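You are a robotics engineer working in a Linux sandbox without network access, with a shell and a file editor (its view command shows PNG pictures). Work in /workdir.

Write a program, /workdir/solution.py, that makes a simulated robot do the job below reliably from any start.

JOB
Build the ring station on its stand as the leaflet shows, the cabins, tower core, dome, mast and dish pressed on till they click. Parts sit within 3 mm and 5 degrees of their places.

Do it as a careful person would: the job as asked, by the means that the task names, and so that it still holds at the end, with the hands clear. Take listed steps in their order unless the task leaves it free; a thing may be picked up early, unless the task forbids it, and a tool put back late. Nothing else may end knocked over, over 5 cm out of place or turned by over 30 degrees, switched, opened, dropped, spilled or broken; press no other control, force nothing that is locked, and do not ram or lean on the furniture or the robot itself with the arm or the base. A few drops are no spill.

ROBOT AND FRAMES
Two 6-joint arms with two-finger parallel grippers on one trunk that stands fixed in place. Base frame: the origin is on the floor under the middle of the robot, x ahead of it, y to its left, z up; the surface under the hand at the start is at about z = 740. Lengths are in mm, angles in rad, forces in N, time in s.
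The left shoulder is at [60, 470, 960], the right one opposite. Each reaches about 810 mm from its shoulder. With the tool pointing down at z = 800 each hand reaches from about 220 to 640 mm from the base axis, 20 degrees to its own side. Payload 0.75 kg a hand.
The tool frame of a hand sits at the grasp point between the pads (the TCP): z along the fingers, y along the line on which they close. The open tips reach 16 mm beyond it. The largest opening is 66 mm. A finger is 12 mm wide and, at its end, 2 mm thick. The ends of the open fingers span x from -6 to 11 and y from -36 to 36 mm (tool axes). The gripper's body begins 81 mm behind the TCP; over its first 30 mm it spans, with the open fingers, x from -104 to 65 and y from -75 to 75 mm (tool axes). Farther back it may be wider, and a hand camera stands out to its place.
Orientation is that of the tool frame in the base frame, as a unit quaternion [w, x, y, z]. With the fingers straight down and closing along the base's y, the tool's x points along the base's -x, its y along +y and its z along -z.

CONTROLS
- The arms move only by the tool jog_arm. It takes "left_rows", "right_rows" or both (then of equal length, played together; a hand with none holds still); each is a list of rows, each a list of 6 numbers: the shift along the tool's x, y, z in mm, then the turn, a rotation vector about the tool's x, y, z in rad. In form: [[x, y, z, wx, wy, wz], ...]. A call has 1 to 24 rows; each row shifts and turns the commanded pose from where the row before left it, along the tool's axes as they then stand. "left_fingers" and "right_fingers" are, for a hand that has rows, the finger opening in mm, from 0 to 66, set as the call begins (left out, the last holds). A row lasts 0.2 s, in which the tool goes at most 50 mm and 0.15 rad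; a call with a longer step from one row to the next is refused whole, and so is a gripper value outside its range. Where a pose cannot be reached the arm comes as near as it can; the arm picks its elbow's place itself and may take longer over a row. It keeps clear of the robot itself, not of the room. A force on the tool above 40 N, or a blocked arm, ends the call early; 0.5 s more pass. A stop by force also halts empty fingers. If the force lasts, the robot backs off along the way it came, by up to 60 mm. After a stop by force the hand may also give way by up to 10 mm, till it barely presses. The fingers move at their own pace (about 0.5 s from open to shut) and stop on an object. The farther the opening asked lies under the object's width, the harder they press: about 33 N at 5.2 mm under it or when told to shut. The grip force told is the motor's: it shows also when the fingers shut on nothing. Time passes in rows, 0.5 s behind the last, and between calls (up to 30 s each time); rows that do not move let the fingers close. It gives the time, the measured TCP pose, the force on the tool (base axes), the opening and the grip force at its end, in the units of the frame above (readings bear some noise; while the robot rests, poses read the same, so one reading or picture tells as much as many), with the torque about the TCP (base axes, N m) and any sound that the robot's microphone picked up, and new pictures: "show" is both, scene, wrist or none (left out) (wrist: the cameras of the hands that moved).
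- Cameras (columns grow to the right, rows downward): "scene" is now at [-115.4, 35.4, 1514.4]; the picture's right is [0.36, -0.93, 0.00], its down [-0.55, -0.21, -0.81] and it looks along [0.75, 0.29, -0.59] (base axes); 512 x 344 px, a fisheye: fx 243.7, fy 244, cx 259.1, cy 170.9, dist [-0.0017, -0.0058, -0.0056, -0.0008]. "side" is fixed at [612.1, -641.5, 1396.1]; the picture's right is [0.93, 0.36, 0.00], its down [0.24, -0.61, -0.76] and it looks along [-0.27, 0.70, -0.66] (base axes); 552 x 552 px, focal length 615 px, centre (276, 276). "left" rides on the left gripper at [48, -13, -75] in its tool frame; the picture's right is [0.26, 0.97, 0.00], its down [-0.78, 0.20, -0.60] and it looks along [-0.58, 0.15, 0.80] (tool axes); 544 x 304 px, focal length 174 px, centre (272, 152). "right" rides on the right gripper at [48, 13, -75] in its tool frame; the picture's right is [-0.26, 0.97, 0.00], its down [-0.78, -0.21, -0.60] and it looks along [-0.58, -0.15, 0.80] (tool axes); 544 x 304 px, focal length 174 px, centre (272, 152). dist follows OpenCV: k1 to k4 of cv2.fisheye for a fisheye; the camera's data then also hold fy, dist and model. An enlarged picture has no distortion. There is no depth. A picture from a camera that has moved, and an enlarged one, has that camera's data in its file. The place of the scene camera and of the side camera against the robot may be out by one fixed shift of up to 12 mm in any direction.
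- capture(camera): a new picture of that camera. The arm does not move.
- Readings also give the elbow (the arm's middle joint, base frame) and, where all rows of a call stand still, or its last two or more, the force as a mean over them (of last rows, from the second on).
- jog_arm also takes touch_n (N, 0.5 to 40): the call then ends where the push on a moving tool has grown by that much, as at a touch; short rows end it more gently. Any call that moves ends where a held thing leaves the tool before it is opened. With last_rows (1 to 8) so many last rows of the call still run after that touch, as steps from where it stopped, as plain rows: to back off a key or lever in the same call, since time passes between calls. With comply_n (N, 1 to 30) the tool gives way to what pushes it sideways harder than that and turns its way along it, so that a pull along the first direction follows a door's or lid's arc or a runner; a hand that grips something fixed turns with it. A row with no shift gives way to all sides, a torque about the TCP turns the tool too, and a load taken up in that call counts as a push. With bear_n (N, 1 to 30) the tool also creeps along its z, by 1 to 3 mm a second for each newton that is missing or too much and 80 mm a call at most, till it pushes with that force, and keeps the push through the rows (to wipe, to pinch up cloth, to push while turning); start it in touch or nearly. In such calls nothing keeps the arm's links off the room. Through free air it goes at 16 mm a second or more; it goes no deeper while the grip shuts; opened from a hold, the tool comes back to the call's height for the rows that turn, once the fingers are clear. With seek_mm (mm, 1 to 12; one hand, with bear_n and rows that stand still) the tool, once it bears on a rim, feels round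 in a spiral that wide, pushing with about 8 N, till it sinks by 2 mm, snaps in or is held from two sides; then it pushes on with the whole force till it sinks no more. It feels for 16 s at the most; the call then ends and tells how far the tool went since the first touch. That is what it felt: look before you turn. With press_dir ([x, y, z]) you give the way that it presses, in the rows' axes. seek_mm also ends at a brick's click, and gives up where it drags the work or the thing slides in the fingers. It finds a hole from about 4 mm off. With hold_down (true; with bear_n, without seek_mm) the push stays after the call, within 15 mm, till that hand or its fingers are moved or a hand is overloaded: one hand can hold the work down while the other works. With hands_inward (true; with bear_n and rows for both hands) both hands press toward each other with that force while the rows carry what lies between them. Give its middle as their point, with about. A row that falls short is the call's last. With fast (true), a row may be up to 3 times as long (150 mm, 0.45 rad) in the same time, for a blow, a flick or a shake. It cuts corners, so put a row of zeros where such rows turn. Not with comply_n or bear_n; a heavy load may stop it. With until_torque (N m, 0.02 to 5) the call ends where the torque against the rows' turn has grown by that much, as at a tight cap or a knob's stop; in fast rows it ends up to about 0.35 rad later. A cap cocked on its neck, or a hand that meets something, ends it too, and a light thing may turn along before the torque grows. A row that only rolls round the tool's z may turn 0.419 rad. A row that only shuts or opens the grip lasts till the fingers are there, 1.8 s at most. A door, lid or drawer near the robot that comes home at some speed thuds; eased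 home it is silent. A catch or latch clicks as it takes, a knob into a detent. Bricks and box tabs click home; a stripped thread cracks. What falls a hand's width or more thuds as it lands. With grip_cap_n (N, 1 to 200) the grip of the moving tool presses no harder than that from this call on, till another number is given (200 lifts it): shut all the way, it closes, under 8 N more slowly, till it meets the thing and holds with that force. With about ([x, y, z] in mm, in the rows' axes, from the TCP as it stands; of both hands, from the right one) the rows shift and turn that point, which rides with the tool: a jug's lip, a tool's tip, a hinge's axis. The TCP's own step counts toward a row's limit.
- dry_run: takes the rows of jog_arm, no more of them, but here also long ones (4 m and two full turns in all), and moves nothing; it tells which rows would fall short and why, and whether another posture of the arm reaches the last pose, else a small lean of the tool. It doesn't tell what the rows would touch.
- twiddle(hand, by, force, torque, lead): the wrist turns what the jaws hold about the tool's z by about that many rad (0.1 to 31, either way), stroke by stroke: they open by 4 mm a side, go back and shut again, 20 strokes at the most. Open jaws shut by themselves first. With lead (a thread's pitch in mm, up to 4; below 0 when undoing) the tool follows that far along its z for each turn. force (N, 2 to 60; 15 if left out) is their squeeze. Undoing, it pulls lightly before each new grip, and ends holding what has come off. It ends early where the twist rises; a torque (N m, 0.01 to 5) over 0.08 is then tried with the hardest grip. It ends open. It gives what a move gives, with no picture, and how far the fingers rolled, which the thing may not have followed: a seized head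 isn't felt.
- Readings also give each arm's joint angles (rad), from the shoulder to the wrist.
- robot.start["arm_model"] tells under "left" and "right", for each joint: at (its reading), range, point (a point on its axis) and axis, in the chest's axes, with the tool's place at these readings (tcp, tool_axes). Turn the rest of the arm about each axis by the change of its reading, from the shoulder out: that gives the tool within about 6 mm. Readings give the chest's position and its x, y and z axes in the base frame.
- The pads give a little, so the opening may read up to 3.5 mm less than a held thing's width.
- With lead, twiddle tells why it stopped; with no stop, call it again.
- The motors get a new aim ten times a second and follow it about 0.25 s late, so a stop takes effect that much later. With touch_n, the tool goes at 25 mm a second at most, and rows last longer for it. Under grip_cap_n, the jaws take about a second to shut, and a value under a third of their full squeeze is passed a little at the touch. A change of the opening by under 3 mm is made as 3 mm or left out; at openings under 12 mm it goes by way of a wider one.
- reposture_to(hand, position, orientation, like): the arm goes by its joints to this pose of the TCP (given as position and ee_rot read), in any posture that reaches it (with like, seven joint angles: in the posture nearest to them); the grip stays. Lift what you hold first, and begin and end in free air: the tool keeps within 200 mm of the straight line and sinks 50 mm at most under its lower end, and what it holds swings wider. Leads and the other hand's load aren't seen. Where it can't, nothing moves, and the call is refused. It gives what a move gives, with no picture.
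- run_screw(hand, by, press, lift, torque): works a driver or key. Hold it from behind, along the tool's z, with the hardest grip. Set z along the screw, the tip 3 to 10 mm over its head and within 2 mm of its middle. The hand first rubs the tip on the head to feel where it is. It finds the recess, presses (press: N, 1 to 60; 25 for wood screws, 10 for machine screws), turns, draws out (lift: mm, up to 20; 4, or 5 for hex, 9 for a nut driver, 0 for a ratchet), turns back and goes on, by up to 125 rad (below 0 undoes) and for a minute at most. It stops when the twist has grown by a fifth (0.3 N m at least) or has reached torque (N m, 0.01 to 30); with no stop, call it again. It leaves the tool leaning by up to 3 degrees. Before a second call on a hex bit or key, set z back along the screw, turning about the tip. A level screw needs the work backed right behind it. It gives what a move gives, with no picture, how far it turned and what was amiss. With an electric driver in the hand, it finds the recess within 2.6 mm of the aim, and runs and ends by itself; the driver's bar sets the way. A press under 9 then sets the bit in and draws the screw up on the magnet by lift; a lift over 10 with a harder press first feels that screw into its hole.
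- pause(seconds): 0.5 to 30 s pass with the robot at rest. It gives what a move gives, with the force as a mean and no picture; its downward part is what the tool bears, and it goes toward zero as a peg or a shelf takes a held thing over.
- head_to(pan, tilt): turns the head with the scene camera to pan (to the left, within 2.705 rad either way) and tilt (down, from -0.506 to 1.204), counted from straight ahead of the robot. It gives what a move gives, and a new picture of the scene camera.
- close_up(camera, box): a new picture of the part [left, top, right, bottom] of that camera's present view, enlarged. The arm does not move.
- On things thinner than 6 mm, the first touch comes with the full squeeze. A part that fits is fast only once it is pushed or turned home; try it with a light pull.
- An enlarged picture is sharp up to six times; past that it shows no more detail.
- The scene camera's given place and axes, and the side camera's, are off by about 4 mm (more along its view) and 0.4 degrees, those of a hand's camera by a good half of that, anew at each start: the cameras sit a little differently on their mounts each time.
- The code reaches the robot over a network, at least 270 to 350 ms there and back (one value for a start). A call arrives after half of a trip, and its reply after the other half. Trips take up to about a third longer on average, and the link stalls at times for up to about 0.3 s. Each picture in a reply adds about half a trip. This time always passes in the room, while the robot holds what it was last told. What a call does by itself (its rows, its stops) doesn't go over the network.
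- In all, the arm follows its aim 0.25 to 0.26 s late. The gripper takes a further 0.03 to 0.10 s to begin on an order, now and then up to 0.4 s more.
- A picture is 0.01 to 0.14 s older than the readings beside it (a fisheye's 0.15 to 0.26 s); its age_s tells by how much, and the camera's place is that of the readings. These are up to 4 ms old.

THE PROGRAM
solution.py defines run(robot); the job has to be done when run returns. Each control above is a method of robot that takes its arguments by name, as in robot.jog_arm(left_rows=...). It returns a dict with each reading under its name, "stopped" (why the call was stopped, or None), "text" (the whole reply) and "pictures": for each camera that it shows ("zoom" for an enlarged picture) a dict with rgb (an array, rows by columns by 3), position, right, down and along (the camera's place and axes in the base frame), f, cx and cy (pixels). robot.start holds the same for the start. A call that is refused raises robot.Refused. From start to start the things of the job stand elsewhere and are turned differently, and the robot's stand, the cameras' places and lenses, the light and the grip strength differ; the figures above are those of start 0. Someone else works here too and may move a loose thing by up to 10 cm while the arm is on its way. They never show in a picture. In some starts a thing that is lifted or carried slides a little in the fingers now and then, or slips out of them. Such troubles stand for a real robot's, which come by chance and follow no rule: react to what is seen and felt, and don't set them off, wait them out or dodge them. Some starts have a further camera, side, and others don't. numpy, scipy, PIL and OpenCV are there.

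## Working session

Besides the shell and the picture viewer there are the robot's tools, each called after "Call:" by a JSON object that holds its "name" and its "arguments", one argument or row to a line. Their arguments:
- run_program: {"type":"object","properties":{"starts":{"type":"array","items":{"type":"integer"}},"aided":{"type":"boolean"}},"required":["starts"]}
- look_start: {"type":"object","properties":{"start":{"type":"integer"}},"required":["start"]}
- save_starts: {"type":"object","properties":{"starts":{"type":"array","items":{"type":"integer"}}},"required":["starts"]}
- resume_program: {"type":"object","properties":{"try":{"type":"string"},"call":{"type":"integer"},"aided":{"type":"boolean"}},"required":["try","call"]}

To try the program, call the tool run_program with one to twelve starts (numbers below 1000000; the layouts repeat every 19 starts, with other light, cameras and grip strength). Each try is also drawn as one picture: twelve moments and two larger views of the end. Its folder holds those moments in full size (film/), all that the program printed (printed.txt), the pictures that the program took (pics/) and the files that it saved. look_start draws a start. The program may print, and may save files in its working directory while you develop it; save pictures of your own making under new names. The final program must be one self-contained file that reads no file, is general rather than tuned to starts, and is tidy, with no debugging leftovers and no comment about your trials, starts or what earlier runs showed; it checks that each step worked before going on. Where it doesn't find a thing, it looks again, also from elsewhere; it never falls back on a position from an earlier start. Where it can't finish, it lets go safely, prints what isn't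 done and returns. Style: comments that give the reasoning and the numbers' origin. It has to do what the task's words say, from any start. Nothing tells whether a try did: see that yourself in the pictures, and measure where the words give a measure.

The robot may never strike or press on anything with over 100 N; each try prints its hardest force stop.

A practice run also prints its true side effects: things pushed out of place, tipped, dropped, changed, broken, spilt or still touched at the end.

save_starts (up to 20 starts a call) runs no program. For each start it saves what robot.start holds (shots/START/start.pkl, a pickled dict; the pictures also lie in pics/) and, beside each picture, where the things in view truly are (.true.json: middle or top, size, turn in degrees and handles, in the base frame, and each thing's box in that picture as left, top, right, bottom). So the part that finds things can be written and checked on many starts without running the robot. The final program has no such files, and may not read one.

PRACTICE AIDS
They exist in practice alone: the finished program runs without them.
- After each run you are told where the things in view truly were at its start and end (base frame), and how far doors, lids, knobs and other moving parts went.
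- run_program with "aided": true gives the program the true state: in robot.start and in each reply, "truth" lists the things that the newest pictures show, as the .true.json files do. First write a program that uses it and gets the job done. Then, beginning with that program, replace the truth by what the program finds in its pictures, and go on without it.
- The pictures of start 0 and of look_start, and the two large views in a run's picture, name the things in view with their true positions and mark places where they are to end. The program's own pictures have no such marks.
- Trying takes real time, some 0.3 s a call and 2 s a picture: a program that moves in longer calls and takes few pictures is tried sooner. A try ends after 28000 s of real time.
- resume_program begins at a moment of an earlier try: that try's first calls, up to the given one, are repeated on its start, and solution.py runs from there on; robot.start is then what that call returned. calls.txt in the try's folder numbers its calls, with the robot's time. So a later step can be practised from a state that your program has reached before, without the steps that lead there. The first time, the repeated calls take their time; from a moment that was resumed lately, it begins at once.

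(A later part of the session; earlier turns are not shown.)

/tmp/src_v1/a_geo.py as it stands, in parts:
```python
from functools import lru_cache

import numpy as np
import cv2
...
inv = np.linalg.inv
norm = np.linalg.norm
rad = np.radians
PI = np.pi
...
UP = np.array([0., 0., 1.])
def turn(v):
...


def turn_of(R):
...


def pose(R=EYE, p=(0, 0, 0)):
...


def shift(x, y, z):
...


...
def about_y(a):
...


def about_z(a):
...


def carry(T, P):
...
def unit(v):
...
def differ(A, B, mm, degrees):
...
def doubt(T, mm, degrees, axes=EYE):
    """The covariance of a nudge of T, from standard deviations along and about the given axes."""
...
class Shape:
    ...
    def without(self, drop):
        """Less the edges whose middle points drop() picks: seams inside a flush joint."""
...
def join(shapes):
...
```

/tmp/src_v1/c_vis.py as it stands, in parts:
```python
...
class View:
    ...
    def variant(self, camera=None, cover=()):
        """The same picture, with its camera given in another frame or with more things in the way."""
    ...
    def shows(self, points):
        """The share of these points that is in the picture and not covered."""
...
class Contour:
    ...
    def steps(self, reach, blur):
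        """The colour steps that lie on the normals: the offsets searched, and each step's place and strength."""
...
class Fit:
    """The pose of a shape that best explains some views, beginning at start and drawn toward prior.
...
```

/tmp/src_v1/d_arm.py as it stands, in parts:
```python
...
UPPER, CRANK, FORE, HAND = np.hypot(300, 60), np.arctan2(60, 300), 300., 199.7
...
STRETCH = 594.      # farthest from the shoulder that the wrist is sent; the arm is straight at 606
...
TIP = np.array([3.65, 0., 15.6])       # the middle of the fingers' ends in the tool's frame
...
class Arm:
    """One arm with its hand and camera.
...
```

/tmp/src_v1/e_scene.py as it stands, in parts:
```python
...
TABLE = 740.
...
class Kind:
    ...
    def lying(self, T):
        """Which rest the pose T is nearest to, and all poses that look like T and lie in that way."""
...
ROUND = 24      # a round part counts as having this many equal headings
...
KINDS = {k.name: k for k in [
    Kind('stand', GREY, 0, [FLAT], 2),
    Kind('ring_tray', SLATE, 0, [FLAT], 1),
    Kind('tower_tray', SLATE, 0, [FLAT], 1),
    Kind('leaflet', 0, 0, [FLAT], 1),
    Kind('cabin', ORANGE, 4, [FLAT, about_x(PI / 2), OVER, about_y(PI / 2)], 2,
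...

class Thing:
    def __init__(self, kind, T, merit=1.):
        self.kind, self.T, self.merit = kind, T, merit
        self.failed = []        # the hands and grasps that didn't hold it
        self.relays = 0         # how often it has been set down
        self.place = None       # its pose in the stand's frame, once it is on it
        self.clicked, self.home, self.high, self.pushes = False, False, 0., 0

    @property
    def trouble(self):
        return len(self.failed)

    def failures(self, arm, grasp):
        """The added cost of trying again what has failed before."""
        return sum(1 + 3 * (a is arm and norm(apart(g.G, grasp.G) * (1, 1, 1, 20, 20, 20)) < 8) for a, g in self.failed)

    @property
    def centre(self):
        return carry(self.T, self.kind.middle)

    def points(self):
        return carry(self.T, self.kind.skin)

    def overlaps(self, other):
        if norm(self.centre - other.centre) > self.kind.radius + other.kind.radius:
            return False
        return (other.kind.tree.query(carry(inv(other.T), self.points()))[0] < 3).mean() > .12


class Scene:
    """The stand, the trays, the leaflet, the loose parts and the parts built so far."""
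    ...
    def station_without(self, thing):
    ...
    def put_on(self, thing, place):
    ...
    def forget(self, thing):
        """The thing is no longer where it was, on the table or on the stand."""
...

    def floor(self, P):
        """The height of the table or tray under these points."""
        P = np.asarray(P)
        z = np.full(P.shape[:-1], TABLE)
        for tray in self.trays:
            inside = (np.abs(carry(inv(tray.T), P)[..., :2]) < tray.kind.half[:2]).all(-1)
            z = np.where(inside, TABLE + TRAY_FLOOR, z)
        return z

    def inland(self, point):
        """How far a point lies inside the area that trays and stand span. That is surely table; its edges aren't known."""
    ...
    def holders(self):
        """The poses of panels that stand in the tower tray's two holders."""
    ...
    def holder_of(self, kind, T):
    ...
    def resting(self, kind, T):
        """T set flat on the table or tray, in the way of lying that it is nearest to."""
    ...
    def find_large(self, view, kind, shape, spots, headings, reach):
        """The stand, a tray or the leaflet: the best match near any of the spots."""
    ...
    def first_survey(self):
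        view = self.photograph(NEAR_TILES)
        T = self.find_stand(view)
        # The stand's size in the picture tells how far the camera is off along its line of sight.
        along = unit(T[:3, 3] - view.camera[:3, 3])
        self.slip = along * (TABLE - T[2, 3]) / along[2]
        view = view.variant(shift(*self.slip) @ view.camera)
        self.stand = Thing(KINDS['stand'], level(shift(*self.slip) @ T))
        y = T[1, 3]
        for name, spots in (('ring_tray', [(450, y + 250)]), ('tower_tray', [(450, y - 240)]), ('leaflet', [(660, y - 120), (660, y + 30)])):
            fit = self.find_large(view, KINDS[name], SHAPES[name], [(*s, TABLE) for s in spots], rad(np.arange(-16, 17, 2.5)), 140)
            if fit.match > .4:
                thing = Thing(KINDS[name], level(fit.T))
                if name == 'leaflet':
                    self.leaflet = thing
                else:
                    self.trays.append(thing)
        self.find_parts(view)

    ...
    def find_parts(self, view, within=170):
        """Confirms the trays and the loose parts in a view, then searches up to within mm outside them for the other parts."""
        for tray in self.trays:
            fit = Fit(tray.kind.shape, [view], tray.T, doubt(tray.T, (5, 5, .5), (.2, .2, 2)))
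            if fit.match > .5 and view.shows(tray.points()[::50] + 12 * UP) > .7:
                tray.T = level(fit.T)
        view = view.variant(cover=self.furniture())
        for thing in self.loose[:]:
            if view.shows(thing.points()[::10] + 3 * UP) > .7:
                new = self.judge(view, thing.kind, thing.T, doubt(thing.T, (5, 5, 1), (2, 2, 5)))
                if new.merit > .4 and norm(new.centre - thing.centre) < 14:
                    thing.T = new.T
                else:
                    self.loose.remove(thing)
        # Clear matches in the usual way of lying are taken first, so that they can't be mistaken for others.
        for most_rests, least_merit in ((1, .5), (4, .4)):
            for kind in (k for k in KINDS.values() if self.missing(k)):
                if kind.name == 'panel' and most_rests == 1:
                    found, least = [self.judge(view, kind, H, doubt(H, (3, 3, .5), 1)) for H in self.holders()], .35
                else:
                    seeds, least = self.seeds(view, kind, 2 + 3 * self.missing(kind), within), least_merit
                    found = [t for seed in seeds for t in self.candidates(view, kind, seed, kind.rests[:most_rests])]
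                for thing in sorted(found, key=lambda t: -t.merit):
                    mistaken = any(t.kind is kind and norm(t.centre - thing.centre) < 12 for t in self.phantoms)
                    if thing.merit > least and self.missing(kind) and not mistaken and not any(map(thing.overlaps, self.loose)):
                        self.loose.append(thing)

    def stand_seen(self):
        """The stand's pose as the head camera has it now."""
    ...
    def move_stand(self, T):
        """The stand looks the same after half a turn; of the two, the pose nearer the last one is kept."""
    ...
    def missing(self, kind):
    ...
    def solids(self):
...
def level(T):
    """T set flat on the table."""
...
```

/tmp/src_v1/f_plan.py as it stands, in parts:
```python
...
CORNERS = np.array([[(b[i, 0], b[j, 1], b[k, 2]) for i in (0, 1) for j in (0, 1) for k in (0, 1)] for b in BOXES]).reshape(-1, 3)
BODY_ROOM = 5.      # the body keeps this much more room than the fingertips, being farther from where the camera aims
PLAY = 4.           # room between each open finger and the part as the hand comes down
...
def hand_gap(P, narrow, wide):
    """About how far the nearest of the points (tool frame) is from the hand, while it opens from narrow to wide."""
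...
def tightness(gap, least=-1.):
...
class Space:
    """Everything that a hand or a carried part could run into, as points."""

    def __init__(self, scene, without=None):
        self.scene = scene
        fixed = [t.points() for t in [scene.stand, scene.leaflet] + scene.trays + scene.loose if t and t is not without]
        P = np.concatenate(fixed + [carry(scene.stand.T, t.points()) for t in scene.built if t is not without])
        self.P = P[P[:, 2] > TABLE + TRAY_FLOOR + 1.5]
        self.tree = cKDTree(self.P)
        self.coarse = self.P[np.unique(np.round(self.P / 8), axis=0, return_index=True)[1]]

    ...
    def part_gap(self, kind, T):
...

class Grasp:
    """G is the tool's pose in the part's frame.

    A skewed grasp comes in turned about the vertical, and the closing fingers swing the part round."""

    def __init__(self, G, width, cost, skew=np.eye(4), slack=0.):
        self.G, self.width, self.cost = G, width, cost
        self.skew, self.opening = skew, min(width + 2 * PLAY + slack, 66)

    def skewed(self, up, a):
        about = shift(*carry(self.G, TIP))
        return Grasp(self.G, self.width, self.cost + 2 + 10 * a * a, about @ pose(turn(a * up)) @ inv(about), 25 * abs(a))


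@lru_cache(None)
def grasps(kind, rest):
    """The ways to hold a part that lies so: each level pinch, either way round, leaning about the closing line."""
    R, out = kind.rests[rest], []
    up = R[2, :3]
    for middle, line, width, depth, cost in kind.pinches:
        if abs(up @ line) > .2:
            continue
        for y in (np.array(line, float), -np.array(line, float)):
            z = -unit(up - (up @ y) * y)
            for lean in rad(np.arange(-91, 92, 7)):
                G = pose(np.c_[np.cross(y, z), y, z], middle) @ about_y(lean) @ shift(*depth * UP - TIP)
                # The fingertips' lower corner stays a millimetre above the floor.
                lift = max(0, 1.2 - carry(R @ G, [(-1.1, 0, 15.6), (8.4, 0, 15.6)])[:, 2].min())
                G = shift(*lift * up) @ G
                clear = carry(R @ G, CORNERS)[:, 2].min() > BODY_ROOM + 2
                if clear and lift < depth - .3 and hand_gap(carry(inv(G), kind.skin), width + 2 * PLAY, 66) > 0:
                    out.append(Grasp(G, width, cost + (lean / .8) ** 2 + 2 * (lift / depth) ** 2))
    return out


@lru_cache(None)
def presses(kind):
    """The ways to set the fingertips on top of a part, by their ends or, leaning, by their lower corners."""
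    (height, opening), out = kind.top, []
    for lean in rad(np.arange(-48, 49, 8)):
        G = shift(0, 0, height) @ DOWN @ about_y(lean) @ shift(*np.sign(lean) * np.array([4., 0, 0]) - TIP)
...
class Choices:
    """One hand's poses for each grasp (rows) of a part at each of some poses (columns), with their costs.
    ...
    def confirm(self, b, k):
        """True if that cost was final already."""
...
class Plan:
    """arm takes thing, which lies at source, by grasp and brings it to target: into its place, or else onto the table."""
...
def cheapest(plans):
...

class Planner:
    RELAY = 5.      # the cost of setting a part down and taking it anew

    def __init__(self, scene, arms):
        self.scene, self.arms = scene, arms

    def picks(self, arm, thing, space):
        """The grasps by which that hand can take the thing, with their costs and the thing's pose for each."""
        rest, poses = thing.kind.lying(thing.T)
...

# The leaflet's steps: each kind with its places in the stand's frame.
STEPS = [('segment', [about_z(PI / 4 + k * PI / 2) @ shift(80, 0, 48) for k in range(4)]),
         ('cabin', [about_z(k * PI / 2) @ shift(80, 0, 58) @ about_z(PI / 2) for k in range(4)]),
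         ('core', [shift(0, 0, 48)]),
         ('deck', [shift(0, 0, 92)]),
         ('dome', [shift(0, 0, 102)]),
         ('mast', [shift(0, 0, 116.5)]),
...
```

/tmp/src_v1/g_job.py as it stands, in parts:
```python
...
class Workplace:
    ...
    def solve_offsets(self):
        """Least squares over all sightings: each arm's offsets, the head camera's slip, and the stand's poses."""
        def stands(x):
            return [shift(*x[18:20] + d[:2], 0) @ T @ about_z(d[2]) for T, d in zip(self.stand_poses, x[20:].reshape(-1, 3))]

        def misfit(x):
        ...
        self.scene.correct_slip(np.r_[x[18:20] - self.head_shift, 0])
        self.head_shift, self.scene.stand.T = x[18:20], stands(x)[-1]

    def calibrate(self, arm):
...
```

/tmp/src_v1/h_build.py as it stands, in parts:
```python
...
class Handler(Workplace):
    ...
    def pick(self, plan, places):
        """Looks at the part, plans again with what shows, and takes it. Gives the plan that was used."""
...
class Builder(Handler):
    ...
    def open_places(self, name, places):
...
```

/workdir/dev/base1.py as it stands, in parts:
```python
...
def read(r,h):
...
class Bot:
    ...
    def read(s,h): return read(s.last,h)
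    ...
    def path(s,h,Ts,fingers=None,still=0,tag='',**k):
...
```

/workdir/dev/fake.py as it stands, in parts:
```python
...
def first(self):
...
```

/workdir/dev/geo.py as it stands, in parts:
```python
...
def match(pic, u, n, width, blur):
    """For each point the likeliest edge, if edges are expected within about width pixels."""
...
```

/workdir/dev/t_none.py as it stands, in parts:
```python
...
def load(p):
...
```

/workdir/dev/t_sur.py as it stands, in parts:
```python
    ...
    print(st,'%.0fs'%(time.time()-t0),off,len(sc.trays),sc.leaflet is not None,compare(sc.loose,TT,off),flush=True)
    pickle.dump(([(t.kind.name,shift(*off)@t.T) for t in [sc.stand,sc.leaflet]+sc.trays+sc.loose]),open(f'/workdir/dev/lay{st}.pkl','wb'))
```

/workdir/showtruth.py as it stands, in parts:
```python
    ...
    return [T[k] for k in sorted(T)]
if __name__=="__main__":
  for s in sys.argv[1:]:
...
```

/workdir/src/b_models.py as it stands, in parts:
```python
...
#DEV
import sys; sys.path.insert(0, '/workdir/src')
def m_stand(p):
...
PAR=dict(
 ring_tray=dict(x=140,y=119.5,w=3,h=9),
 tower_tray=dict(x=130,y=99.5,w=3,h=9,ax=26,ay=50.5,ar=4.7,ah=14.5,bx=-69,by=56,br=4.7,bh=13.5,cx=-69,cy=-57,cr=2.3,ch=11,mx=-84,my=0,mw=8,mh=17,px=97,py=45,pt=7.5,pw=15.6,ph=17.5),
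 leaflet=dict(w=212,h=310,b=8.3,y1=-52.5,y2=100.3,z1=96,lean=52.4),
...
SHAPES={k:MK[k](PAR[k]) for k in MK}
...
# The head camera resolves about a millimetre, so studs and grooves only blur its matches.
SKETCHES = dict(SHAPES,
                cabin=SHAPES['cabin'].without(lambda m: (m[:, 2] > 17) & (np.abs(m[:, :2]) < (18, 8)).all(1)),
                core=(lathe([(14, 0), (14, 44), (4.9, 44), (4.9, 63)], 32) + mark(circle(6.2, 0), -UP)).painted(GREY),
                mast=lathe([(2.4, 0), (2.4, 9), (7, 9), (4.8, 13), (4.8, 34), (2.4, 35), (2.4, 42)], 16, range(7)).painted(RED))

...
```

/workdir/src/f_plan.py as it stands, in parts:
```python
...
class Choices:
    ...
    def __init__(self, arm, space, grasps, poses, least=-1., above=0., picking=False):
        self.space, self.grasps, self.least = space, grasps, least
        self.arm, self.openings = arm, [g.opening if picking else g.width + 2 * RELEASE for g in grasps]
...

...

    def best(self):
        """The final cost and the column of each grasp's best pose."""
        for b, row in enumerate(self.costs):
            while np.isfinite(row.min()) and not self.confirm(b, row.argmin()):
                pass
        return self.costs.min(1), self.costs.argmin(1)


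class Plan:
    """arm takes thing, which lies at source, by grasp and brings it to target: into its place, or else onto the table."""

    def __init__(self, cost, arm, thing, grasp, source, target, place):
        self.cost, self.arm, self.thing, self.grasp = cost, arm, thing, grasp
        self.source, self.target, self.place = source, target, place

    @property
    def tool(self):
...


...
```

```bash
cd /workdir; python3 - <<'E'
def sub(f,a,b,n=1):
    s=open(f).read(); assert s.count(a)>=1,(f,a); open(f,'w').write(s.replace(a,b) if n==0 else s.replace(a,b,n))
def between(f,a,b,new):
    s=open(f).read(); i=s.index(a); j=s.index(b,i) if b else len(s); open(f,'w').write(s[:i]+new+s[j:])
S='src/e_scene.py';G='src/g_job.py';M='src/b_models.py';P='src/f_plan.py'
sub(M,"x=140,y=119.5,w=3,h=9","x=140,y=119.5,w=2.7,h=8.8");sub(M,"x=130,y=99.5,w=3,h=9","x=130,y=99.5,w=2.7,h=8.8")
# steps move to the scene
s=open(P).read();i=s.index("# The leaflet's steps");steps=s[i:].rstrip()+'\n';open(P,'w').write(s[:i].rstrip()+'\n')
sub(S,"\n\nclass Thing:","\n"+steps.replace("STEPS = [('segment', ","STEPS = [('segment', ")+"\n\nclass Thing:")
sub(S,"""        self.relays = 0         # how often it has been set down
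""","""        self.relays = self.looks = 0        # how often it has been set down, and looked at in vain
""")
sub(S,"""    def floor(self, P):""","""    def open_places(self, kind):
        return [p for p in dict(STEPS)[kind.name] if not any(t.place is p for t in self.built)]

    def due(self):
        \"\"\"The kind of part that the leaflet wants next, or None.\"\"\"
        return next((KINDS[name] for name, _ in STEPS if self.open_places(KINDS[name])), None)

    def floor(self, P):""")
sub(S,"""                if new.merit > .4 and norm(new.centre - thing.centre) < 14:
                    thing.T = new.T
                else:
                    self.loose.remove(thing)
""","""                if new.merit < .3 or norm(new.centre - thing.centre) > 14:
                    self.forget(thing)
                elif new.merit > .45:
                    thing.T = self.resting(thing.kind, new.T)
""")
sub(S,"""                        self.loose.append(thing)

""","""                        thing.T = self.resting(kind, thing.T)
                        self.loose.append(thing)

    def refit_tray(self, view, tray):
        fit = Fit(tray.kind.shape, [view], tray.T, doubt(tray.T, (4, 4, .7), (.2, .2, 1.5)))
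        if fit.match > .5 and fit.count > 150:
            tray.T = level(fit.T)
        return fit

    def refresh(self, view):
        \"\"\"Brings the trays and the parts that a close view shows into line with it, so that the gaps between them are right.\"\"\"
        for tray in self.trays:
            self.refit_tray(view.variant(cover=self.solids()), tray)
        for thing in self.loose:
            if view.shows(thing.points()[::10]) > .5:
                T = self.resting(thing.kind, thing.T)
                fit = Fit(thing.kind.shape, [view.variant(cover=self.beside(thing))], T, doubt(T, (4, 4, 1), (1, 1, 6)))
                if fit.match > .6 and fit.count > 30:
                    thing.T = self.resting(thing.kind, fit.T)

    def beside(self, thing):
        \"\"\"All that may hide some of the thing.\"\"\"
        near = [t for t in self.loose + self.trays if t is not thing and norm(t.centre - thing.centre) < t.kind.radius + 110]
        return [(self.station_without(thing) if thing.place is not None else self.station, self.stand.T)] + [(t.kind.shape, t.T) for t in near]

""")
sub(S,"""        for tray in self.trays:
            fit = Fit(tray.kind.shape, [view], tray.T, doubt(tray.T, (5, 5, .5), (.2, .2, 2)))
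            if fit.match > .5 and view.shows(tray.points()[::50] + 12 * UP) > .7:
                tray.T = level(fit.T)
""","""        for tray in self.trays:
            if view.shows(tray.points()[::50] + 12 * UP) > .7:
                self.refit_tray(view, tray)
""")
sub(S,"fit = self.find_large(view, KINDS[name], SHAPES[name],","fit = self.find_large(view, KINDS[name], SKETCHES[name],")
sub(M,"SKETCHES = dict(SHAPES,\n","SKETCHES = dict(SHAPES,\n                ring_tray=SHAPES['ring_tray'].without(lambda m: (np.abs(m[:, :2]) < (139, 119)).all(1)),\n                tower_tray=SHAPES['tower_tray'].without(lambda m: (np.abs(np.abs(m[:, :2]) - (127.3, 96.8)) < .01).any(1)),\n")
sub(G,"        self.head_shift, self.scene.stand.T = x[18:20], stands(x)[-1]\n","        self.head_shift = x[18:20]\n        self.scene.move_stand(stands(x)[-1])\n")

sub(P,"""    def __init__(self, scene, without=None):
        self.scene = scene
        fixed = [t.points() for t in [scene.stand, scene.leaflet] + scene.trays + scene.loose if t and t is not without]
        P = np.concatenate(fixed + [carry(scene.stand.T, t.points()) for t in scene.built if t is not without])
""","""    def __init__(self, scene, *without):
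        self.scene = scene
        things = [scene.stand, scene.leaflet] + scene.trays + scene.loose + scene.built
        if scene.missing(KINDS['panel']):       # a panel that was overlooked would be the worst thing to run into
            things += [Thing(KINDS['panel'], H) for H in scene.holders() if not scene.emptied(H)]
        P = np.concatenate([t.points() for t in things if t and t not in without])
""")
sub(P,""" for H in scene.holders() if not scene.emptied(H)]""",""" for H in scene.holders()] * (scene.due() is not KINDS['panel'])""")
between(P,"class Grasp:","@lru_cache(None)\ndef presses",'''class Grasp:
    """G is the tool's pose in the part's frame.

    A skewed grasp comes in turned by skew, and the closing fingers swing the part round to match."""

    def __init__(self, G, width, cost, middle=None, skew=np.eye(4), play=PLAY):
        self.G, self.width, self.cost, self.middle = G, width, cost, middle
        self.skew, self.opening = skew, min(width + 2 * play, 66)

    def varied(self, R, yaw, roll, lift, play):
        """For a part that lies as R says: skewed, less deep, or with the fingers opened less."""
        up = R[2, :3]
        skew = pose(turn(yaw * up) @ turn(roll * np.cross(self.G[:3, 1], up)), self.middle) @ shift(*-self.middle)
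        new = Grasp(self.G, self.width, self.cost + 2 + 10 * yaw ** 2 + 40 * roll ** 2 + (lift > 0) + (play < PLAY),
                    self.middle, skew, play + 12 * abs(yaw) + 4 * abs(roll))
        tips = [(x, side * (new.opening / 2 + 2.4), 15.6) for x in (-1.1, 8.4) for side in (1, -1)]
        new.G = shift(*up * max(lift, 1.2 - carry(R @ skew @ self.G, tips)[:, 2].min())) @ self.G
        return new


@lru_cache(None)
def grasps(kind, rest):
    """The ways to hold a part that lies so: each level pinch, either way round, leaning about the closing line."""
    R, out = kind.rests[rest], []
    up = R[2, :3]
    for middle, line, width, depth, cost in kind.pinches:
        if abs(up @ line) > .2:
            continue
        for y in (np.array(line, float), -np.array(line, float)):
            z = -unit(up - (up @ y) * y)
            for lean in rad(np.arange(-91, 92, 7)):
                G = pose(np.c_[np.cross(y, z), y, z], middle) @ about_y(lean) @ shift(*depth * UP - TIP)
                # The fingertips' lower corner stays a millimetre above the floor.
                lift = max(0, 1.2 - carry(R @ G, [(-1.1, 0, 15.6), (8.4, 0, 15.6)])[:, 2].min())
                G = shift(*lift * up) @ G
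                clear = carry(R @ G, CORNERS)[:, 2].min() > BODY_ROOM + 2
                if clear and lift < depth - .3 and hand_gap(carry(inv(G), kind.skin), width + 2 * PLAY, 66) > 0:
                    out.append(Grasp(G, width, cost + (lean / .8) ** 2 + 2 * (lift / depth) ** 2, np.array(middle, float)))
    return out


@lru_cache(None)
def awkward_grasps(kind, rest, changes, free):
    """Grasps for a part that is hemmed in or barely in reach, with so many changes each. Only a free part can swing."""
    R, out = kind.rests[rest], []
    upright = abs(R[2, 2]) > .99
    yaws = (0, -.3, .3, -.6, .6) if free and not (kind.symmetry == ROUND and upright) else (0,)
    plain = sorted(grasps(kind, rest), key=lambda g: g.cost)[:120 // changes ** 2]
    for yaw, roll, lift, play in product(yaws, (0, -.12, .12, -.22, .22) if free else (0,), (0, 3.5), (PLAY, 2)):
        if (yaw != 0) + (roll != 0) + (lift != 0) + (play != PLAY) == changes:
            out += [g.varied(R, yaw, roll, lift, play) for g in plain]
    # A round part on its side has to be gripped beyond its axis.
    least = 1.2 if kind.symmetry == ROUND and not upright else -1
    return [g for g in out if (g.middle - carry(g.G, TIP)) @ R[2, :3] > least]


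''')
between(P,"class Planner:",None,'''# The rests that a part may be set down in, with their costs, if not only its first. A round part on its side may roll.
RELAY_RESTS = {'core': {1: 0, 0: 2}, 'panel': {1: 0}, 'cabin': {0: 0, 1: 2}}


class Planner:
    def __init__(self, scene, arms):
        self.scene, self.arms = scene, arms
        self.least = -1.        # the least room round the fingers as they come down on a part

    def picks(self, arm, thing, space):
        """The grasps by which that hand can take the thing, with their costs and the thing's pose for each."""
        rest, poses = thing.kind.lying(thing.T)
        free, out = thing.place is None and self.scene.holder_of(thing.kind, thing.T) is None, []
        if norm(thing.centre - arm.shoulder) > STRETCH + HAND + 50:
            return out
        for changes, enough in ((0, 6), (1, 12), (2, 0)):
            options = awkward_grasps(thing.kind, rest, changes, free) if changes else grasps(thing.kind, rest)
            costs, columns = Choices(arm, space, options, poses, self.least, picking=True).best()
            out += [(c + g.cost + thing.failures(arm, g), g, poses[k]) for c, g, k in zip(costs, options, columns) if np.isfinite(c)]
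            out.sort(key=lambda pick: pick[0])
            if out and out[0][0] < enough:
                break
        return out[:150]

    def fittings(self, arm, kind, options, places, space):
        """For each grasp: the cost of its best way into one of the places, the part's pose there, and the place."""
        poses = np.concatenate([self.scene.stand.T @ place @ kind.spins for place in places])
        costs, k = Choices(arm, space, options, poses, least=.5, above=30).best()
        return [(cost, poses[i], places[i // kind.symmetry]) for cost, i in zip(costs, k)]

    def direct(self, thing, arms, instead_of=None):
        """The best way to take the thing and fit it in one go: into an open place, or into that of another part."""
        space, plans = Space(self.scene, thing, instead_of), []
        places = [instead_of.place] if instead_of else self.scene.open_places(thing.kind)
        for arm in arms:
            picks = self.picks(arm, thing, space)
            ends = self.fittings(arm, thing.kind, [p[1] for p in picks], places, space)
            plans += [Plan(a + b, arm, thing, grasp, source, target, place)
                      for (a, grasp, source), (b, target, place) in zip(picks, ends)]
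        return cheapest(plans)

    def spots(self, thing, rest, space):
        """Poses on bare table or tray where a part might be set down. One that is not due keeps away from those that are."""
        due, out = [t.centre[:2] for t in self.scene.loose if t.kind is self.scene.due() is not thing.kind], []
        for spot in product(np.arange(310, 610, 30), np.arange(-480, 391, 30)):
            if self.scene.inland(spot) > 25 and space.tree.query((*spot, TABLE + 10))[0] > 22 and all(norm(p - spot) > 110 for p in due):
                T = shift(*spot, self.scene.floor((*spot, 0)))
                out += [T @ about_z(k * PI / 12) @ thing.kind.rests[rest] for k in range(24)]
        return np.reshape(out, (-1, 4, 4))

    def relay_cost(self, thing):
        """Setting a part down and taking it anew; dearer each time, so that it doesn't go on for ever."""
        return 5. + 4 * thing.relays

    def by_relay(self, thing, arms, held=None):
        """The first half of the best way that sets the thing down once, for the other hand or another grasp."""
        kind, space, best = thing.kind, Space(self.scene, thing), None
        firsts = [(arm, held or self.picks(arm, thing, space)[:40]) for arm in arms]
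        for rest, extra in RELAY_RESTS.get(kind.name, {0: 0}).items():
            spots, extra = self.spots(thing, rest, space), extra + self.relay_cost(thing)
            same = kind.symmetry if abs(kind.rests[rest][2, 2]) > .99 else 1
            halves = [[], []]
            for arm, picks in firsts:
                if picks and len(spots):
                    halves[0].append((Choices(arm, space, [p[1] for p in picks], spots, 1.), np.array([p[0] for p in picks]), picks))
            for arm in self.arms if halves[0] else ():
                options = grasps(kind, rest)
                ends = self.fittings(arm, kind, options, self.scene.open_places(kind), space)
                costs = np.array([end[0] + g.cost for end, g in zip(ends, options)])
                keep = [b for b in np.argsort(costs)[:25] if np.isfinite(costs[b])]
                if keep:
                    halves[1].append((Choices(arm, space, [options[b] for b in keep], spots, 1.), costs[keep], None))
            if not all(halves):
                continue
            crowding = np.full(len(spots) // same, np.nan)
            members = np.arange(len(spots)).reshape(-1, same, 24 // same).transpose(0, 2, 1).reshape(-1, same)
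            for _ in range(1500):
                totals = [np.array([(c.costs + own[:, None]).min(0) for c, own, _ in half]) for half in halves]
                total = extra + sum(t.min(0)[members].min(1) for t in totals) + np.nan_to_num(crowding, nan=0, posinf=np.inf)
                n = total.argmin()
                if not total[n] < (best.cost if best else np.inf):
                    break
                if np.isnan(crowding[n]):
                    for m in np.argsort(total)[:40]:
                        crowding[m] = tightness(space.part_gap(kind, spots[members[m, 0]]) / 6, 1)
                    continue
                chosen = []
                for half, t in zip(halves, totals):
                    h, i = np.unravel_index(t[:, members[n]].argmin(), (len(half), same))
                    choices, own, picks = half[h]
                    chosen.append((choices, (choices.costs[:, members[n, i]] + own).argmin(), members[n, i], picks))
                if all([choices.confirm(b, k) for choices, b, k, _ in chosen]):
                    choices, b, k, picks = chosen[0]
                    best = Plan(total[n], choices.arm, thing, picks[b][1], picks[b][2], spots[k], None)
                    break
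        return best

    def by_stand(self, things):
        """With no room on the table within both hands' reach, the stand can serve: a part that doesn't click moves
        on from an easy place to the hard one, and leaves its own to one of the things."""
        plans = []
        for old in self.scene.built:
            plan = old.kind is things[0].kind and not old.kind.clicks and self.direct(old, self.arms)
            after = plan and cheapest(self.direct(t, self.arms, old) for t in things)
            if after:
                plan.cost += after.cost + self.relay_cost(old) + 5
                plans.append(plan)
        return cheapest(plans)

    def by_clearing(self, things):
        """Sets down elsewhere a neighbour that keeps the hands from one of the things."""
        for thing in things:
            for other in sorted(self.scene.loose, key=lambda t: norm(t.centre - thing.centre))[1:4]:
                space = Space(self.scene, thing, other)
                if other.kind is not thing.kind and any(p[0] < 8 for arm in self.arms for p in self.picks(arm, thing, space)):
                    plan = self.by_relay(other, self.arms)
                    if plan:
                        return plan

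    def aside(self, thing, arms, held=None):
        """Sets the thing down wherever there is room, away from where it lay and the nearer the middle the better."""
        space, plans = Space(self.scene, thing), []
        spots = self.spots(thing, 1 if thing.kind.name == 'panel' else thing.kind.lying(thing.T)[0], space)
        middles = carry(np.eye(4), spots[:, :3, :3] @ thing.kind.middle + spots[:, :3, 3])
        extra = norm(middles - (380, 0, TABLE), axis=1) / 100 + 9 * (norm(middles - thing.centre, axis=1) < 60) + 30
        extra += [tightness(space.part_gap(thing.kind, T) / 6, 1) for T in spots]
        for arm in arms:
            picks = held or self.picks(arm, thing, space)[:10]
            choices = Choices(arm, space, [p[1] for p in picks], spots, 1.)
            choices.costs += extra
            plans += [Plan(a + b, arm, thing, grasp, source, spots[k], None) for (a, grasp, source), b, k in zip(picks, *choices.best())]
        return cheapest(plans)

    def move(self, thing, arm):
        """That hand's best move with the thing."""
        best = self.direct(thing, [arm]) if thing.kind is self.scene.due() else None
        if thing.place is None and (best is None or best.cost > self.relay_cost(thing) + 4):
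            best = cheapest([best, self.by_relay(thing, [arm])]) or self.aside(thing, [arm])
        return best

    def plan(self, things):
        """The best next move toward fitting one of the things, or None. The roundabout ways are tried only if need be."""
        best = cheapest(self.direct(t, self.arms) for t in things)
        for thing in sorted(things, key=lambda t: len(t.failed)):
            if best is None or best.place is not None and best.cost > self.relay_cost(thing) + 4:
                best = cheapest([best, self.by_relay(thing, self.arms)])
        if best is None or best.cost > 14:
            best = cheapest([best, self.by_stand(things)])
        return best or self.by_clearing(things) or cheapest(self.aside(t, self.arms) for t in things)

    def onward(self, arm, hopeful=True):
        """How to go on with a part in the hand, as it sits there: into its place, or else down somewhere.

        If it has slid too far for that, it is set down as if it had not, and the table pushes it straight."""
        held, thing = arm.held, arm.held.thing
        now, best = Grasp(inv(held.P), held.width, 0), None
        if hopeful and thing.kind is self.scene.due():
            (cost, target, place), = self.fittings(arm, thing.kind, [now], self.scene.open_places(thing.kind), Space(self.scene))
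            best = cheapest([Plan(cost, arm, thing, now, None, target, place)])
        for way in (self.by_relay, self.aside):
            for grasp in (now, held.grasp):
                best = best or way(thing, [arm], [(0, grasp, None)])
        return best or Plan(0, arm, thing, held.grasp, None, held.source, None)

    def pressing(self, thing):
        """A hand and its pose for pressing on a part that stands on its pegs."""
        space, options = Space(self.scene, thing), presses(thing.kind)
        poses = np.array([thing.T @ about_z(k * PI / 12) for k in range(24)])
        return cheapest(Plan(cost + grasp.cost, arm, thing, grasp, None, poses[k], thing.place) for arm in self.arms
                        for grasp, cost, k in zip(options, *Choices(arm, space, options, poses, .5, 30).best()))
''')
sub(P,"carry(np.eye(4), spots[:, :3, :3] @ thing.kind.middle + spots[:, :3, 3])","spots[:, :3, :3] @ thing.kind.middle + spots[:, :3, 3]")
sub('src/a_geo.py',"from functools import lru_cache\n","from functools import lru_cache\nfrom itertools import product\n")
between(S,"    @property\n    def trouble","    def failures","")
E
cat > dev/t_plan.py <<'E'
from dv import *
from f_plan import *
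import showtruth; os.chdir('/workdir')
class FR: start=pickle.load(open('/workdir/shots/0/start.pkl','rb'))
def scene(st,move=(0,0)):
    L=pickle.load(open(f'/workdir/dev/lay{st}.pkl','rb'));sc=Scene(None);T=[Thing(KINDS[n],t) for n,t in L]
    sc.stand,sc.leaflet,sc.trays,sc.loose=T[0],T[1],T[2:4],T[4:];sc.stand.T=shift(*move,0)@sc.stand.T
    for t in sc.loose: t.T=sc.resting(t.kind,t.T)
    while sc.missing(KINDS['cabin']):
        t=[t for t in sc.loose if t.kind.name=='cabin'][0];sc.loose.append(Thing(t.kind,shift(0,200,0)@t.T))
    return sc
def lean(T): return np.degrees(np.arccos(min(1,-T[2,2])))*(1 if T[2,0]<0 else -1)
def play(sc,arms):
    P=Planner(sc,arms);out=[]
    for n in range(40):
        kind=sc.due()
        if kind is None: break
        things=[t for t in sc.loose if t.kind is kind];t0=time.time()
        p=P.plan(things) if things else None
        if p is None:
            out.append(kind.name+' NONE');pickle.dump(sc,open('/tmp/none.pkl','wb'))
            for t in things[:1]: sc.forget(t)
            sc.put_on(Thing(kind,None),sc.open_places(kind)[0]);continue
        t=p.thing;dt=time.time()-t0
        out.append('%s%s%s %.1f %d/%d%s%s'%(p.arm.name[0].upper(),t.kind.name[:3],'^'*(t.place is not None)+'~'*differ(p.grasp.skew,pose(),1e9,1),p.cost,lean(p.tool),lean(p.target@p.grasp.G),'' if p.place is not None else '>(%d,%d)'%tuple(p.target[:2,3]),' %ds'%dt if dt>8 else ''))
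        moved=t.place is not None;sc.forget(t)
        if p.place is None: t.T=p.target;t.relays+=1;sc.loose.append(t)
        else: t.relays+=moved;sc.put_on(t,p.place)
    return out
if __name__=='__main__':
  arms=[Arm(FR,'left'),Arm(FR,'right')]
  for st in map(int,sys.argv[1:]):
    sc=scene(st);t0=time.time();out=play(sc,arms)
    print(st,sc.stand.T[:2,3].round(),'%.0fs'%(time.time()-t0),' | '.join(out),flush=True)
E
cd dev; (python3 t_plan.py 0 1 2 3 4 > /tmp/p1.txt &  python3 t_plan.py 5 6 7 8 9 > /tmp/p2.txt; wait); cat /tmp/p1.txt /tmp/p2.txt
```

```text
Traceback (most recent call last):
  File "/workdir/dev/t_plan.py", line 33, in <module>
    sc=scene(st);t0=time.time();out=play(sc,arms)
                                    ~~~~^^^^^^^^^
  File "/workdir/dev/t_plan.py", line 25, in play
    out.append('%s%s%s %.1f %d/%d%s%s'%(p.arm.name[0].upper(),t.kind.name[:3],'^'*(t.place is not None)+'~'*differ(p.grasp.skew,pose(),1e9,1),p.cost,lean(p.tool),lean(p.target@p.grasp.G),'' if p.place is not None else '>(%d,%d)'%tuple(p.target[:2,3]),' %ds'%dt if dt>8 else ''))
                                                                                                        ~~~^~~~~~~~~~~~~~~~~~~~~~~~~~~~~~~~~~
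TypeError: can't multiply sequence by non-int of type 'numpy.bool'
Traceback (most recent call last):
  File "/workdir/dev/t_plan.py", line 33, in <module>
    sc=scene(st);t0=time.time();out=play(sc,arms)
                                    ~~~~^^^^^^^^^
  File "/workdir/dev/t_plan.py", line 25, in play
    out.append('%s%s%s %.1f %d/%d%s%s'%(p.arm.name[0].upper(),t.kind.name[:3],'^'*(t.place is not None)+'~'*differ(p.grasp.skew,pose(),1e9,1),p.cost,lean(p.tool),lean(p.target@p.grasp.G),'' if p.place is not None else '>(%d,%d)'%tuple(p.target[:2,3]),' %ds'%dt if dt>8 else ''))
                                                                                                        ~~~^~~~~~~~~~~~~~~~~~~~~~~~~~~~~~~~~~
TypeError: can't multiply sequence by non-int of type 'numpy.bool'
```

```bash
cd /workdir; sed -i "s/'~'\*differ(p.grasp.skew,pose(),1e9,1)/'~'*bool(differ(p.grasp.skew,pose(),1e9,1))/" dev/t_plan.py; sed -i 's/if not any(t.place is p for t in self.built)\]/if not any(t.kind is kind and np.array_equal(t.place, p) for t in self.built)]/' src/e_scene.py; cd dev; (python3 t_plan.py 0 1 2 3 4 > /tmp/p1.txt &  python3 t_plan.py 5 6 7 8 9 > /tmp/p2.txt; wait); cat /tmp/p1.txt /tmp/p2.txt
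```

```text
0 [431.  -8.] 32s Lseg 0.5 -7/-7 | Lseg 1.3 -21/-21 | Lseg 1.3 -14/-14 | Lseg 10.1 -14/-14>(340,50) | Rseg 3.5 7/7 | Lcab 0.3 -14/-14 | Lcab 0.4 -13/-14 | Lcab 2.9 -35/-35 | Lcab 3.1 -42/-42 | Rcor 7.2 28/-62 | Rdec 0.4 -14/-14 | Rdom 1.6 -21/-21 | Rmas 4.7 13/-82 | Rdis 0.5 -21/-21 | Rpan 0.4 -14/-14 | Lpan^ 16.9 -49/-49 | Rpan 0.4 -14/-14
1 [434. -15.] 33s Lseg 0.5 -7/-7 | Lseg 1.2 -21/-21 | Lseg 1.4 -20/-21 | Rseg^ 24.4 27/27 | Lseg 2.3 -27/-27 | Lcab 0.3 -14/-14 | Lcab 0.4 -13/-14 | Lcab 3.7 -35/-35 | Lcab 4.2 -42/-42 | Rcor 5.8 21/-69 | Rdec 0.4 -14/-14 | Rdom 1.6 -21/-21 | Rmas 4.6 20/-75 | Rdis 0.5 -21/-21 | Rpan 0.4 -14/-14 | Lpan^ 16.8 -49/-49 | Rpan 0.4 -14/-14
2 [506. -56.] 29s Lseg 2.1 -28/-27 | Lseg 2.8 -27/-27 | Lseg 3.6 -34/-35 | Lseg 8.5 -35/-35>(402,21) | Rseg 1.7 -27/-27 | Lcab 1.1 -27/-27 | Lcab 1.4 -28/-27 | Lcab 5.6 -7/-7>(400,30) | Rcab 0.7 -14/-14 | Lcab 9.0 -7/-7>(400,120) | Rcab 3.6 -35/-35 | Rcor 10.3 -7/-7>(462,-224) | Rcor 3.4 35/-55 | Rdec 0.8 -21/-21 | Rdom 1.6 -21/-21 | Rmas 4.9 13/-82 | Rdis 0.7 -21/-21 | Rpan 0.5 -14/-14 | Rpan^ 16.4 -49/-49 | Rpan 0.5 -21/-21
3 [363. -15.] 29s Lseg 0.6 -7/-7 | Lseg 1.0 -13/-14 | Lseg 4.9 7/7 | Rseg^ 13.5 7/7 | Lseg 0.7 -14/-14 | Lcab 0.4 -7/-7 | Lcab 1.3 -35/-35 | Lcab 1.7 -27/-27 | Lcab 7.3 -20/-21>(490,240) | Lcab 2.0 -21/-21 | Rcor 5.6 27/-62 | Rdec 0.5 -14/-14 | Rdom 3.4 -35/-35 | Rmas~ 19.2 -28/-27>(419,-281) | Rmas 4.0 34/-61 | Rdis 0.4 -14/-14 | Rpan 0.4 -14/-14 | Rpan 1.3 -14/-14
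4 [ 405. -162.] 24s Rseg 2.2 -35/-35 | Rseg 3.6 -35/-35 | Rseg 6.3 -35/-35 | Lseg 7.7 -21/-21>(347,-94) | Rseg 0.8 -14/-14 | Rcab 0.9 -21/-21 | Rcab 1.3 7/7 | Rcab 1.4 -14/-14 | Lcab 2.4 -35/-35 | Rcor 10.5 -6/-7>(347,-427) | Rcor 3.4 35/-55 | Rdec 0.5 -14/-14 | Rdom 1.3 0/0 | Rmas 3.7 27/-68 | Rdis 0.4 -13/-14 | Rpan 0.4 -14/-14 | Rpan 0.5 -7/-7
5 [ 526. -150.] 25s Rseg 2.2 -35/-35 | Rseg 5.9 -35/-35 | Lseg 6.3 -7/-7>(360,60) | Rseg 1.1 -14/-14 | Lseg~ 26.3 -34/-35>(361,122) | Rseg 12.5 42/42 | Rcab 0.6 -14/-14 | Rcab 1.2 -7/-7 | Rcab 2.3 -35/-35 | Lcab 8.2 -35/-35>(430,0) | Rcab 1.5 -27/-28 | Rcor 4.5 27/-62 | Rdec 0.5 -13/-14 | Rdom 1.5 -14/-14 | Rmas 9.8 -14/-14>(370,-170) | Rmas 3.8 34/-61 | Rdis 0.4 -14/-14 | Rpan 0.4 -14/-14 | Rpan 2.3 -14/-14
6 [430. -69.] 34s Lseg 0.9 -14/-14 | Lseg 1.4 -21/-21 | Lseg 2.9 -28/-27 | Lseg 7.5 0/0>(370,20) | Rseg 1.7 0/0 | Lcab 0.4 -21/-21 | Lcab 0.5 -13/-14 | Lcab 7.8 -21/-21>(370,120) | Rcab 2.4 -27/-27 | Lcab 7.7 -7/-7>(370,120) | Rcab 2.5 -27/-27 | Rcor 9.2 14/-76 | Rdec 0.4 -14/-14 | Rdom 1.3 0/0 | Rmas 9.6 14/14>(449,-348) | Rmas 3.8 34/-61 | Rdis 0.4 -14/-14 | Rpan 0.4 -14/-14 | Rpan 1.2 -14/-14
7 [500. -62.] 27s Lseg 2.2 -28/-27 | Lseg 2.8 -35/-35 | Lseg 3.1 -28/-27 | Lseg~ 21.1 -35/-35>(408,2) | Rseg 5.0 -14/-14 | Lcab 1.3 -27/-27 | Lcab 1.5 -28/-27 | Lcab 5.6 -7/-7>(400,30) | Rcab 0.7 -14/-14 | Lcab 8.2 -14/-14>(400,120) | Rcab 2.5 -35/-35 | Rcor 3.9 28/-62 | Rdec 0.5 -14/-14 | Rdom 1.7 -14/-14 | mast NONE | Rdis 0.4 -21/-21 | Rpan 0.4 -14/-14 | Rpan^ 16.5 -49/-49 | Rpan 0.7 -21/-21
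8 [398. -61.] 33s Lseg 0.6 -7/-7 | Lseg 1.2 -13/-14 | Lseg 5.2 -13/-14 | Rseg^ 13.7 -21/-21 | Lseg 2.0 -20/-21 | Lcab 0.3 -14/-14 | Lcab 2.0 -13/-14 | Lcab 5.9 -13/-14>(310,30) | Rcab 0.4 -14/-14 | Lcab 9.0 -28/-27>(370,90) | Rcab 2.6 -21/-21 | Rcor 3.6 34/-55 | Rdec 0.5 -14/-14 | Rdom 1.3 0/0 | Rmas 4.5 27/-68 | Rdis 0.4 -14/-14 | Rpan 0.4 -14/-14 | Rpan 0.6 -7/-7
9 [423. -66.] 25s Lseg 0.9 -14/-14 | Lseg 1.7 -21/-21 | Lseg 4.1 -35/-35 | Lseg 6.6 -14/-14>(335,22) | Rseg 0.7 -7/-7 | Lcab 0.4 -13/-14 | Lcab 0.4 -14/-14 | Lcab 5.7 0/0>(340,30) | Rcab 0.5 -14/-14 | Lcab 7.2 -27/-27>(310,30) | Rcab 0.4 -14/-14 | Rcor 9.4 28/-62 | Rdec 0.5 -14/-14 | Rdom 1.3 0/0 | Rmas 8.9 -13/-14>(364,-350) | Rmas 3.8 34/-61 | Rdis 0.4 -14/-14 | Rpan 0.5 -7/-7 | Rpan 0.9 -7/-7
```

```bash
cd /workdir; cat > dev/ed.py <<'E'
def sub(f,a,b,n=1):
    s=open(f).read(); assert s.count(a)>=1,(f,a); open(f,'w').write(s.replace(a,b) if n==0 else s.replace(a,b,n))
def between(f,a,b,new):
    s=open(f).read(); i=s.index(a); j=s.index(b,i) if b else len(s); open(f,'w').write(s[:i]+new+s[j:])
GEO,M,V,A,S,P,G,H=['/workdir/src/'+n+'.py' for n in 'a_geo b_models c_vis d_arm e_scene f_plan g_job h_build'.split()]
E
python3 - <<'E'
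import sys; sys.path.insert(0,'/workdir/dev')
from ed import *
sub(P,"        return out[:150]\n","        return out\n")
between(P,"    def best(self):","\n\nclass Plan:",'''    def best(self):
        """The final cost and the column of each grasp's best pose."""
        for b, row in enumerate(self.costs):
            while np.isfinite(row.min()) and not self.confirm(b, row.argmin()):
                pass
        return self.costs.min(1), self.costs.argmin(1)

    def winner(self, own):
        """The least cost of all, with each grasp's own added, and its row and column."""
        while self.costs.size:
            total = self.costs + np.reshape(own, (-1, 1))
            b, k = np.unravel_index(total.argmin(), total.shape)
            if np.isinf(total[b, k]) or self.confirm(b, k):
                return total[b, k], b, k
        return np.inf, 0, 0
''')
between(P,"    def fittings(self","    def spots(",'''    def fittings(self, arm, kind, options, places, space):
        poses = np.concatenate([self.scene.stand.T @ place @ kind.spins for place in places])
        return Choices(arm, space, options, poses, least=.5, above=30)

    def direct(self, thing, arms, held=None, instead_of=None):
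        """The best way to take the thing and fit it in one go: into an open place, or into that of another part."""
        space, plans = Space(self.scene, thing, instead_of), []
        places = [instead_of.place] if instead_of else self.scene.open_places(thing.kind)
        for arm in arms:
            picks = held or self.picks(arm, thing, space)
            ends = self.fittings(arm, thing.kind, [p[1] for p in picks], places, space)
            cost, b, k = ends.winner([p[0] for p in picks])
            if np.isfinite(cost):
                plans.append(Plan(cost, arm, thing, *picks[b][1:], ends.poses[k], places[k // thing.kind.symmetry]))
        return cheapest(plans)

''')
sub(P,"self.space, self.grasps, self.least = space, grasps, least","self.space, self.grasps, self.poses, self.least = space, grasps, poses, least")
sub(P,"""                ends = self.fittings(arm, kind, options, self.scene.open_places(kind), space)
                costs = np.array([end[0] + g.cost for end, g in zip(ends, options)])
""","""                costs = self.fittings(arm, kind, options, self.scene.open_places(kind), space).best()[0] + [g.cost for g in options]
""")
sub(P,"self.direct(t, self.arms, old) for t","self.direct(t, self.arms, instead_of=old) for t")
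sub(P,"""            choices = Choices(arm, space, [p[1] for p in picks], spots, 1.)
            choices.costs += extra
            plans += [Plan(a + b, arm, thing, grasp, source, spots[k], None) for (a, grasp, source), b, k in zip(picks, *choices.best())]
""","""            choices = Choices(arm, space, [p[1] for p in picks], spots, 1.)
            choices.costs += extra
            cost, b, k = choices.winner([p[0] for p in picks])
            if np.isfinite(cost):
                plans.append(Plan(cost, arm, thing, *picks[b][1:], spots[k], None))
""")
between(P,"        now, best = Grasp(inv(held.P)","        for way in (self.by_relay","""        now = Grasp(inv(held.P), held.width, 0)
        best = hopeful and thing.kind is self.scene.due() and self.direct(thing, [arm], [(0, now, None)])
""")
between(P,"        return cheapest(Plan(cost + grasp.cost, arm, thing, grasp, None, poses[k]",None,"""        winners = [Choices(arm, space, options, poses, .5, 30).winner([g.cost for g in options]) for arm in self.arms]
        return cheapest(Plan(cost, arm, thing, options[b], None, poses[k], thing.place) for arm, (cost, b, k) in zip(self.arms, winners))
""")
E
cd dev; (python3 t_plan.py 0 > /tmp/p1.txt &  python3 t_plan.py 7 > /tmp/p2.txt; wait); cat /tmp/p1.txt /tmp/p2.txt; cat > /tmp/a.py <<'E'
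import sys; sys.path[:0]=['/workdir/src','/workdir/dev']
from t_plan import *
import devrun
sc=pickle.load(open('/tmp/none.pkl','rb'));t=[t for t in sc.loose if t.kind.name=='mast'][0];t.kind=KINDS['mast'];a=Arm(FR,'right');sp=Space(sc,t)
print(t.centre,t.T[:3,2])
rest,poses=t.kind.lying(t.T)
for ch in(1,2):
    o=awkward_grasps(t.kind,rest,ch,True);c=Choices(a,sp,o,poses,picking=True);ok=np.nonzero(np.isfinite(c.costs[:,0]))[0];print(ch,len(o),len(ok))
    sp2=Space(sc,t,*[x for x in sc.loose if x.kind.name=='panel'])
    R=sorted([(round(sp.gap(c.tools[b,0],10.6,o[b].opening),1),round(sp2.gap(c.tools[b,0],10.6,o[b].opening),1),round(c.costs[b,0],1),int(lean(c.tools[b,0])),np.degrees(turn_of(o[b].skew)).round().tolist()) for b in ok],reverse=True)
    print(str(R[:8]).replace('np.float64',''))
E
python3 /tmp/a.py
```

```text
0 [431.  -8.] 18s Lseg 0.5 -7/-7 | Lseg 1.3 -21/-21 | Lseg 1.3 -14/-14 | Lseg 10.1 -14/-14>(340,50) | Rseg 3.5 7/7 | Lcab 0.3 -14/-14 | Lcab 0.4 -13/-14 | Lcab 2.9 -35/-35 | Lcab 3.1 -42/-42 | Rcor 7.2 28/-62 | Rdec 0.4 -14/-14 | Rdom 1.6 -21/-21 | Rmas 4.7 13/-82 | Rdis 0.5 -21/-21 | Rpan 0.4 -14/-14 | Rpan 4.9 -49/-49
7 [500. -62.] 18s Lseg 2.2 -28/-27 | Lseg 2.8 -35/-35 | Lseg 3.1 -28/-27 | Lseg~ 21.1 -35/-35>(408,2) | Rseg 5.0 -14/-14 | Lcab 1.3 -27/-27 | Lcab 1.5 -28/-27 | Lcab 5.6 -7/-7>(400,30) | Rcab 0.7 -14/-14 | Lcab 8.2 -14/-14>(400,120) | Rcab 2.5 -35/-35 | Rcor 3.9 28/-62 | Rdec 0.5 -14/-14 | Rdom 1.7 -14/-14 | mast NONE | Rdis 0.4 -21/-21 | Rpan 0.4 -14/-14 | Rpan 4.8 -49/-49
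[ 626.44 -177.95  745.95] [ 0.69 -0.72 -0.1 ]
1 304 23
[((-3.4), (-3.4), (3.4), -14, [-1.0, 0.0, 13.0]), ((-3.6), (-3.6), (3.8), 14, [-1.0, 0.0, 13.0]), ((-3.9), (-3.9), (5.8), -12, [-1.0, 0.0, 13.0]), ((-4.1), (-4.1), (1.4), 28, [-34.0, 0.0, -4.0]), ((-4.3), (-4.3), (3.8), 21, [-34.0, 0.0, -4.0]), ((-5.8), (-5.8), (3.5), 21, [-34.0, 0.0, -4.0]), ((-6.9), (-6.9), (1.3), 28, [-34.0, 0.0, -4.0]), ((-10.9), (-10.9), (1.2), 35, [-34.0, 0.0, -4.0])]
2 344 21
[((-1.8), (-1.8), (2.5), -18, [-1.0, 0.0, 13.0]), ((-2.1), (-2.1), (3.5), -14, [-1.0, 0.0, 13.0]), ((-2.5), (-2.5), (5.9), -12, [-1.0, 0.0, 13.0]), ((-2.6), (-2.6), (2.8), 18, [-1.0, 0.0, 13.0]), ((-3.0), (-3.0), (3.9), 14, [-1.0, 0.0, 13.0]), ((-3.4), (-3.4), (4.3), 14, [-1.0, 0.0, 13.0]), ((-3.4), (-3.4), (3.8), -14, [-1.0, 0.0, 13.0]), ((-3.7), (-3.7), (5.1), 12, [16.0, -2.0, 14.0])]
```

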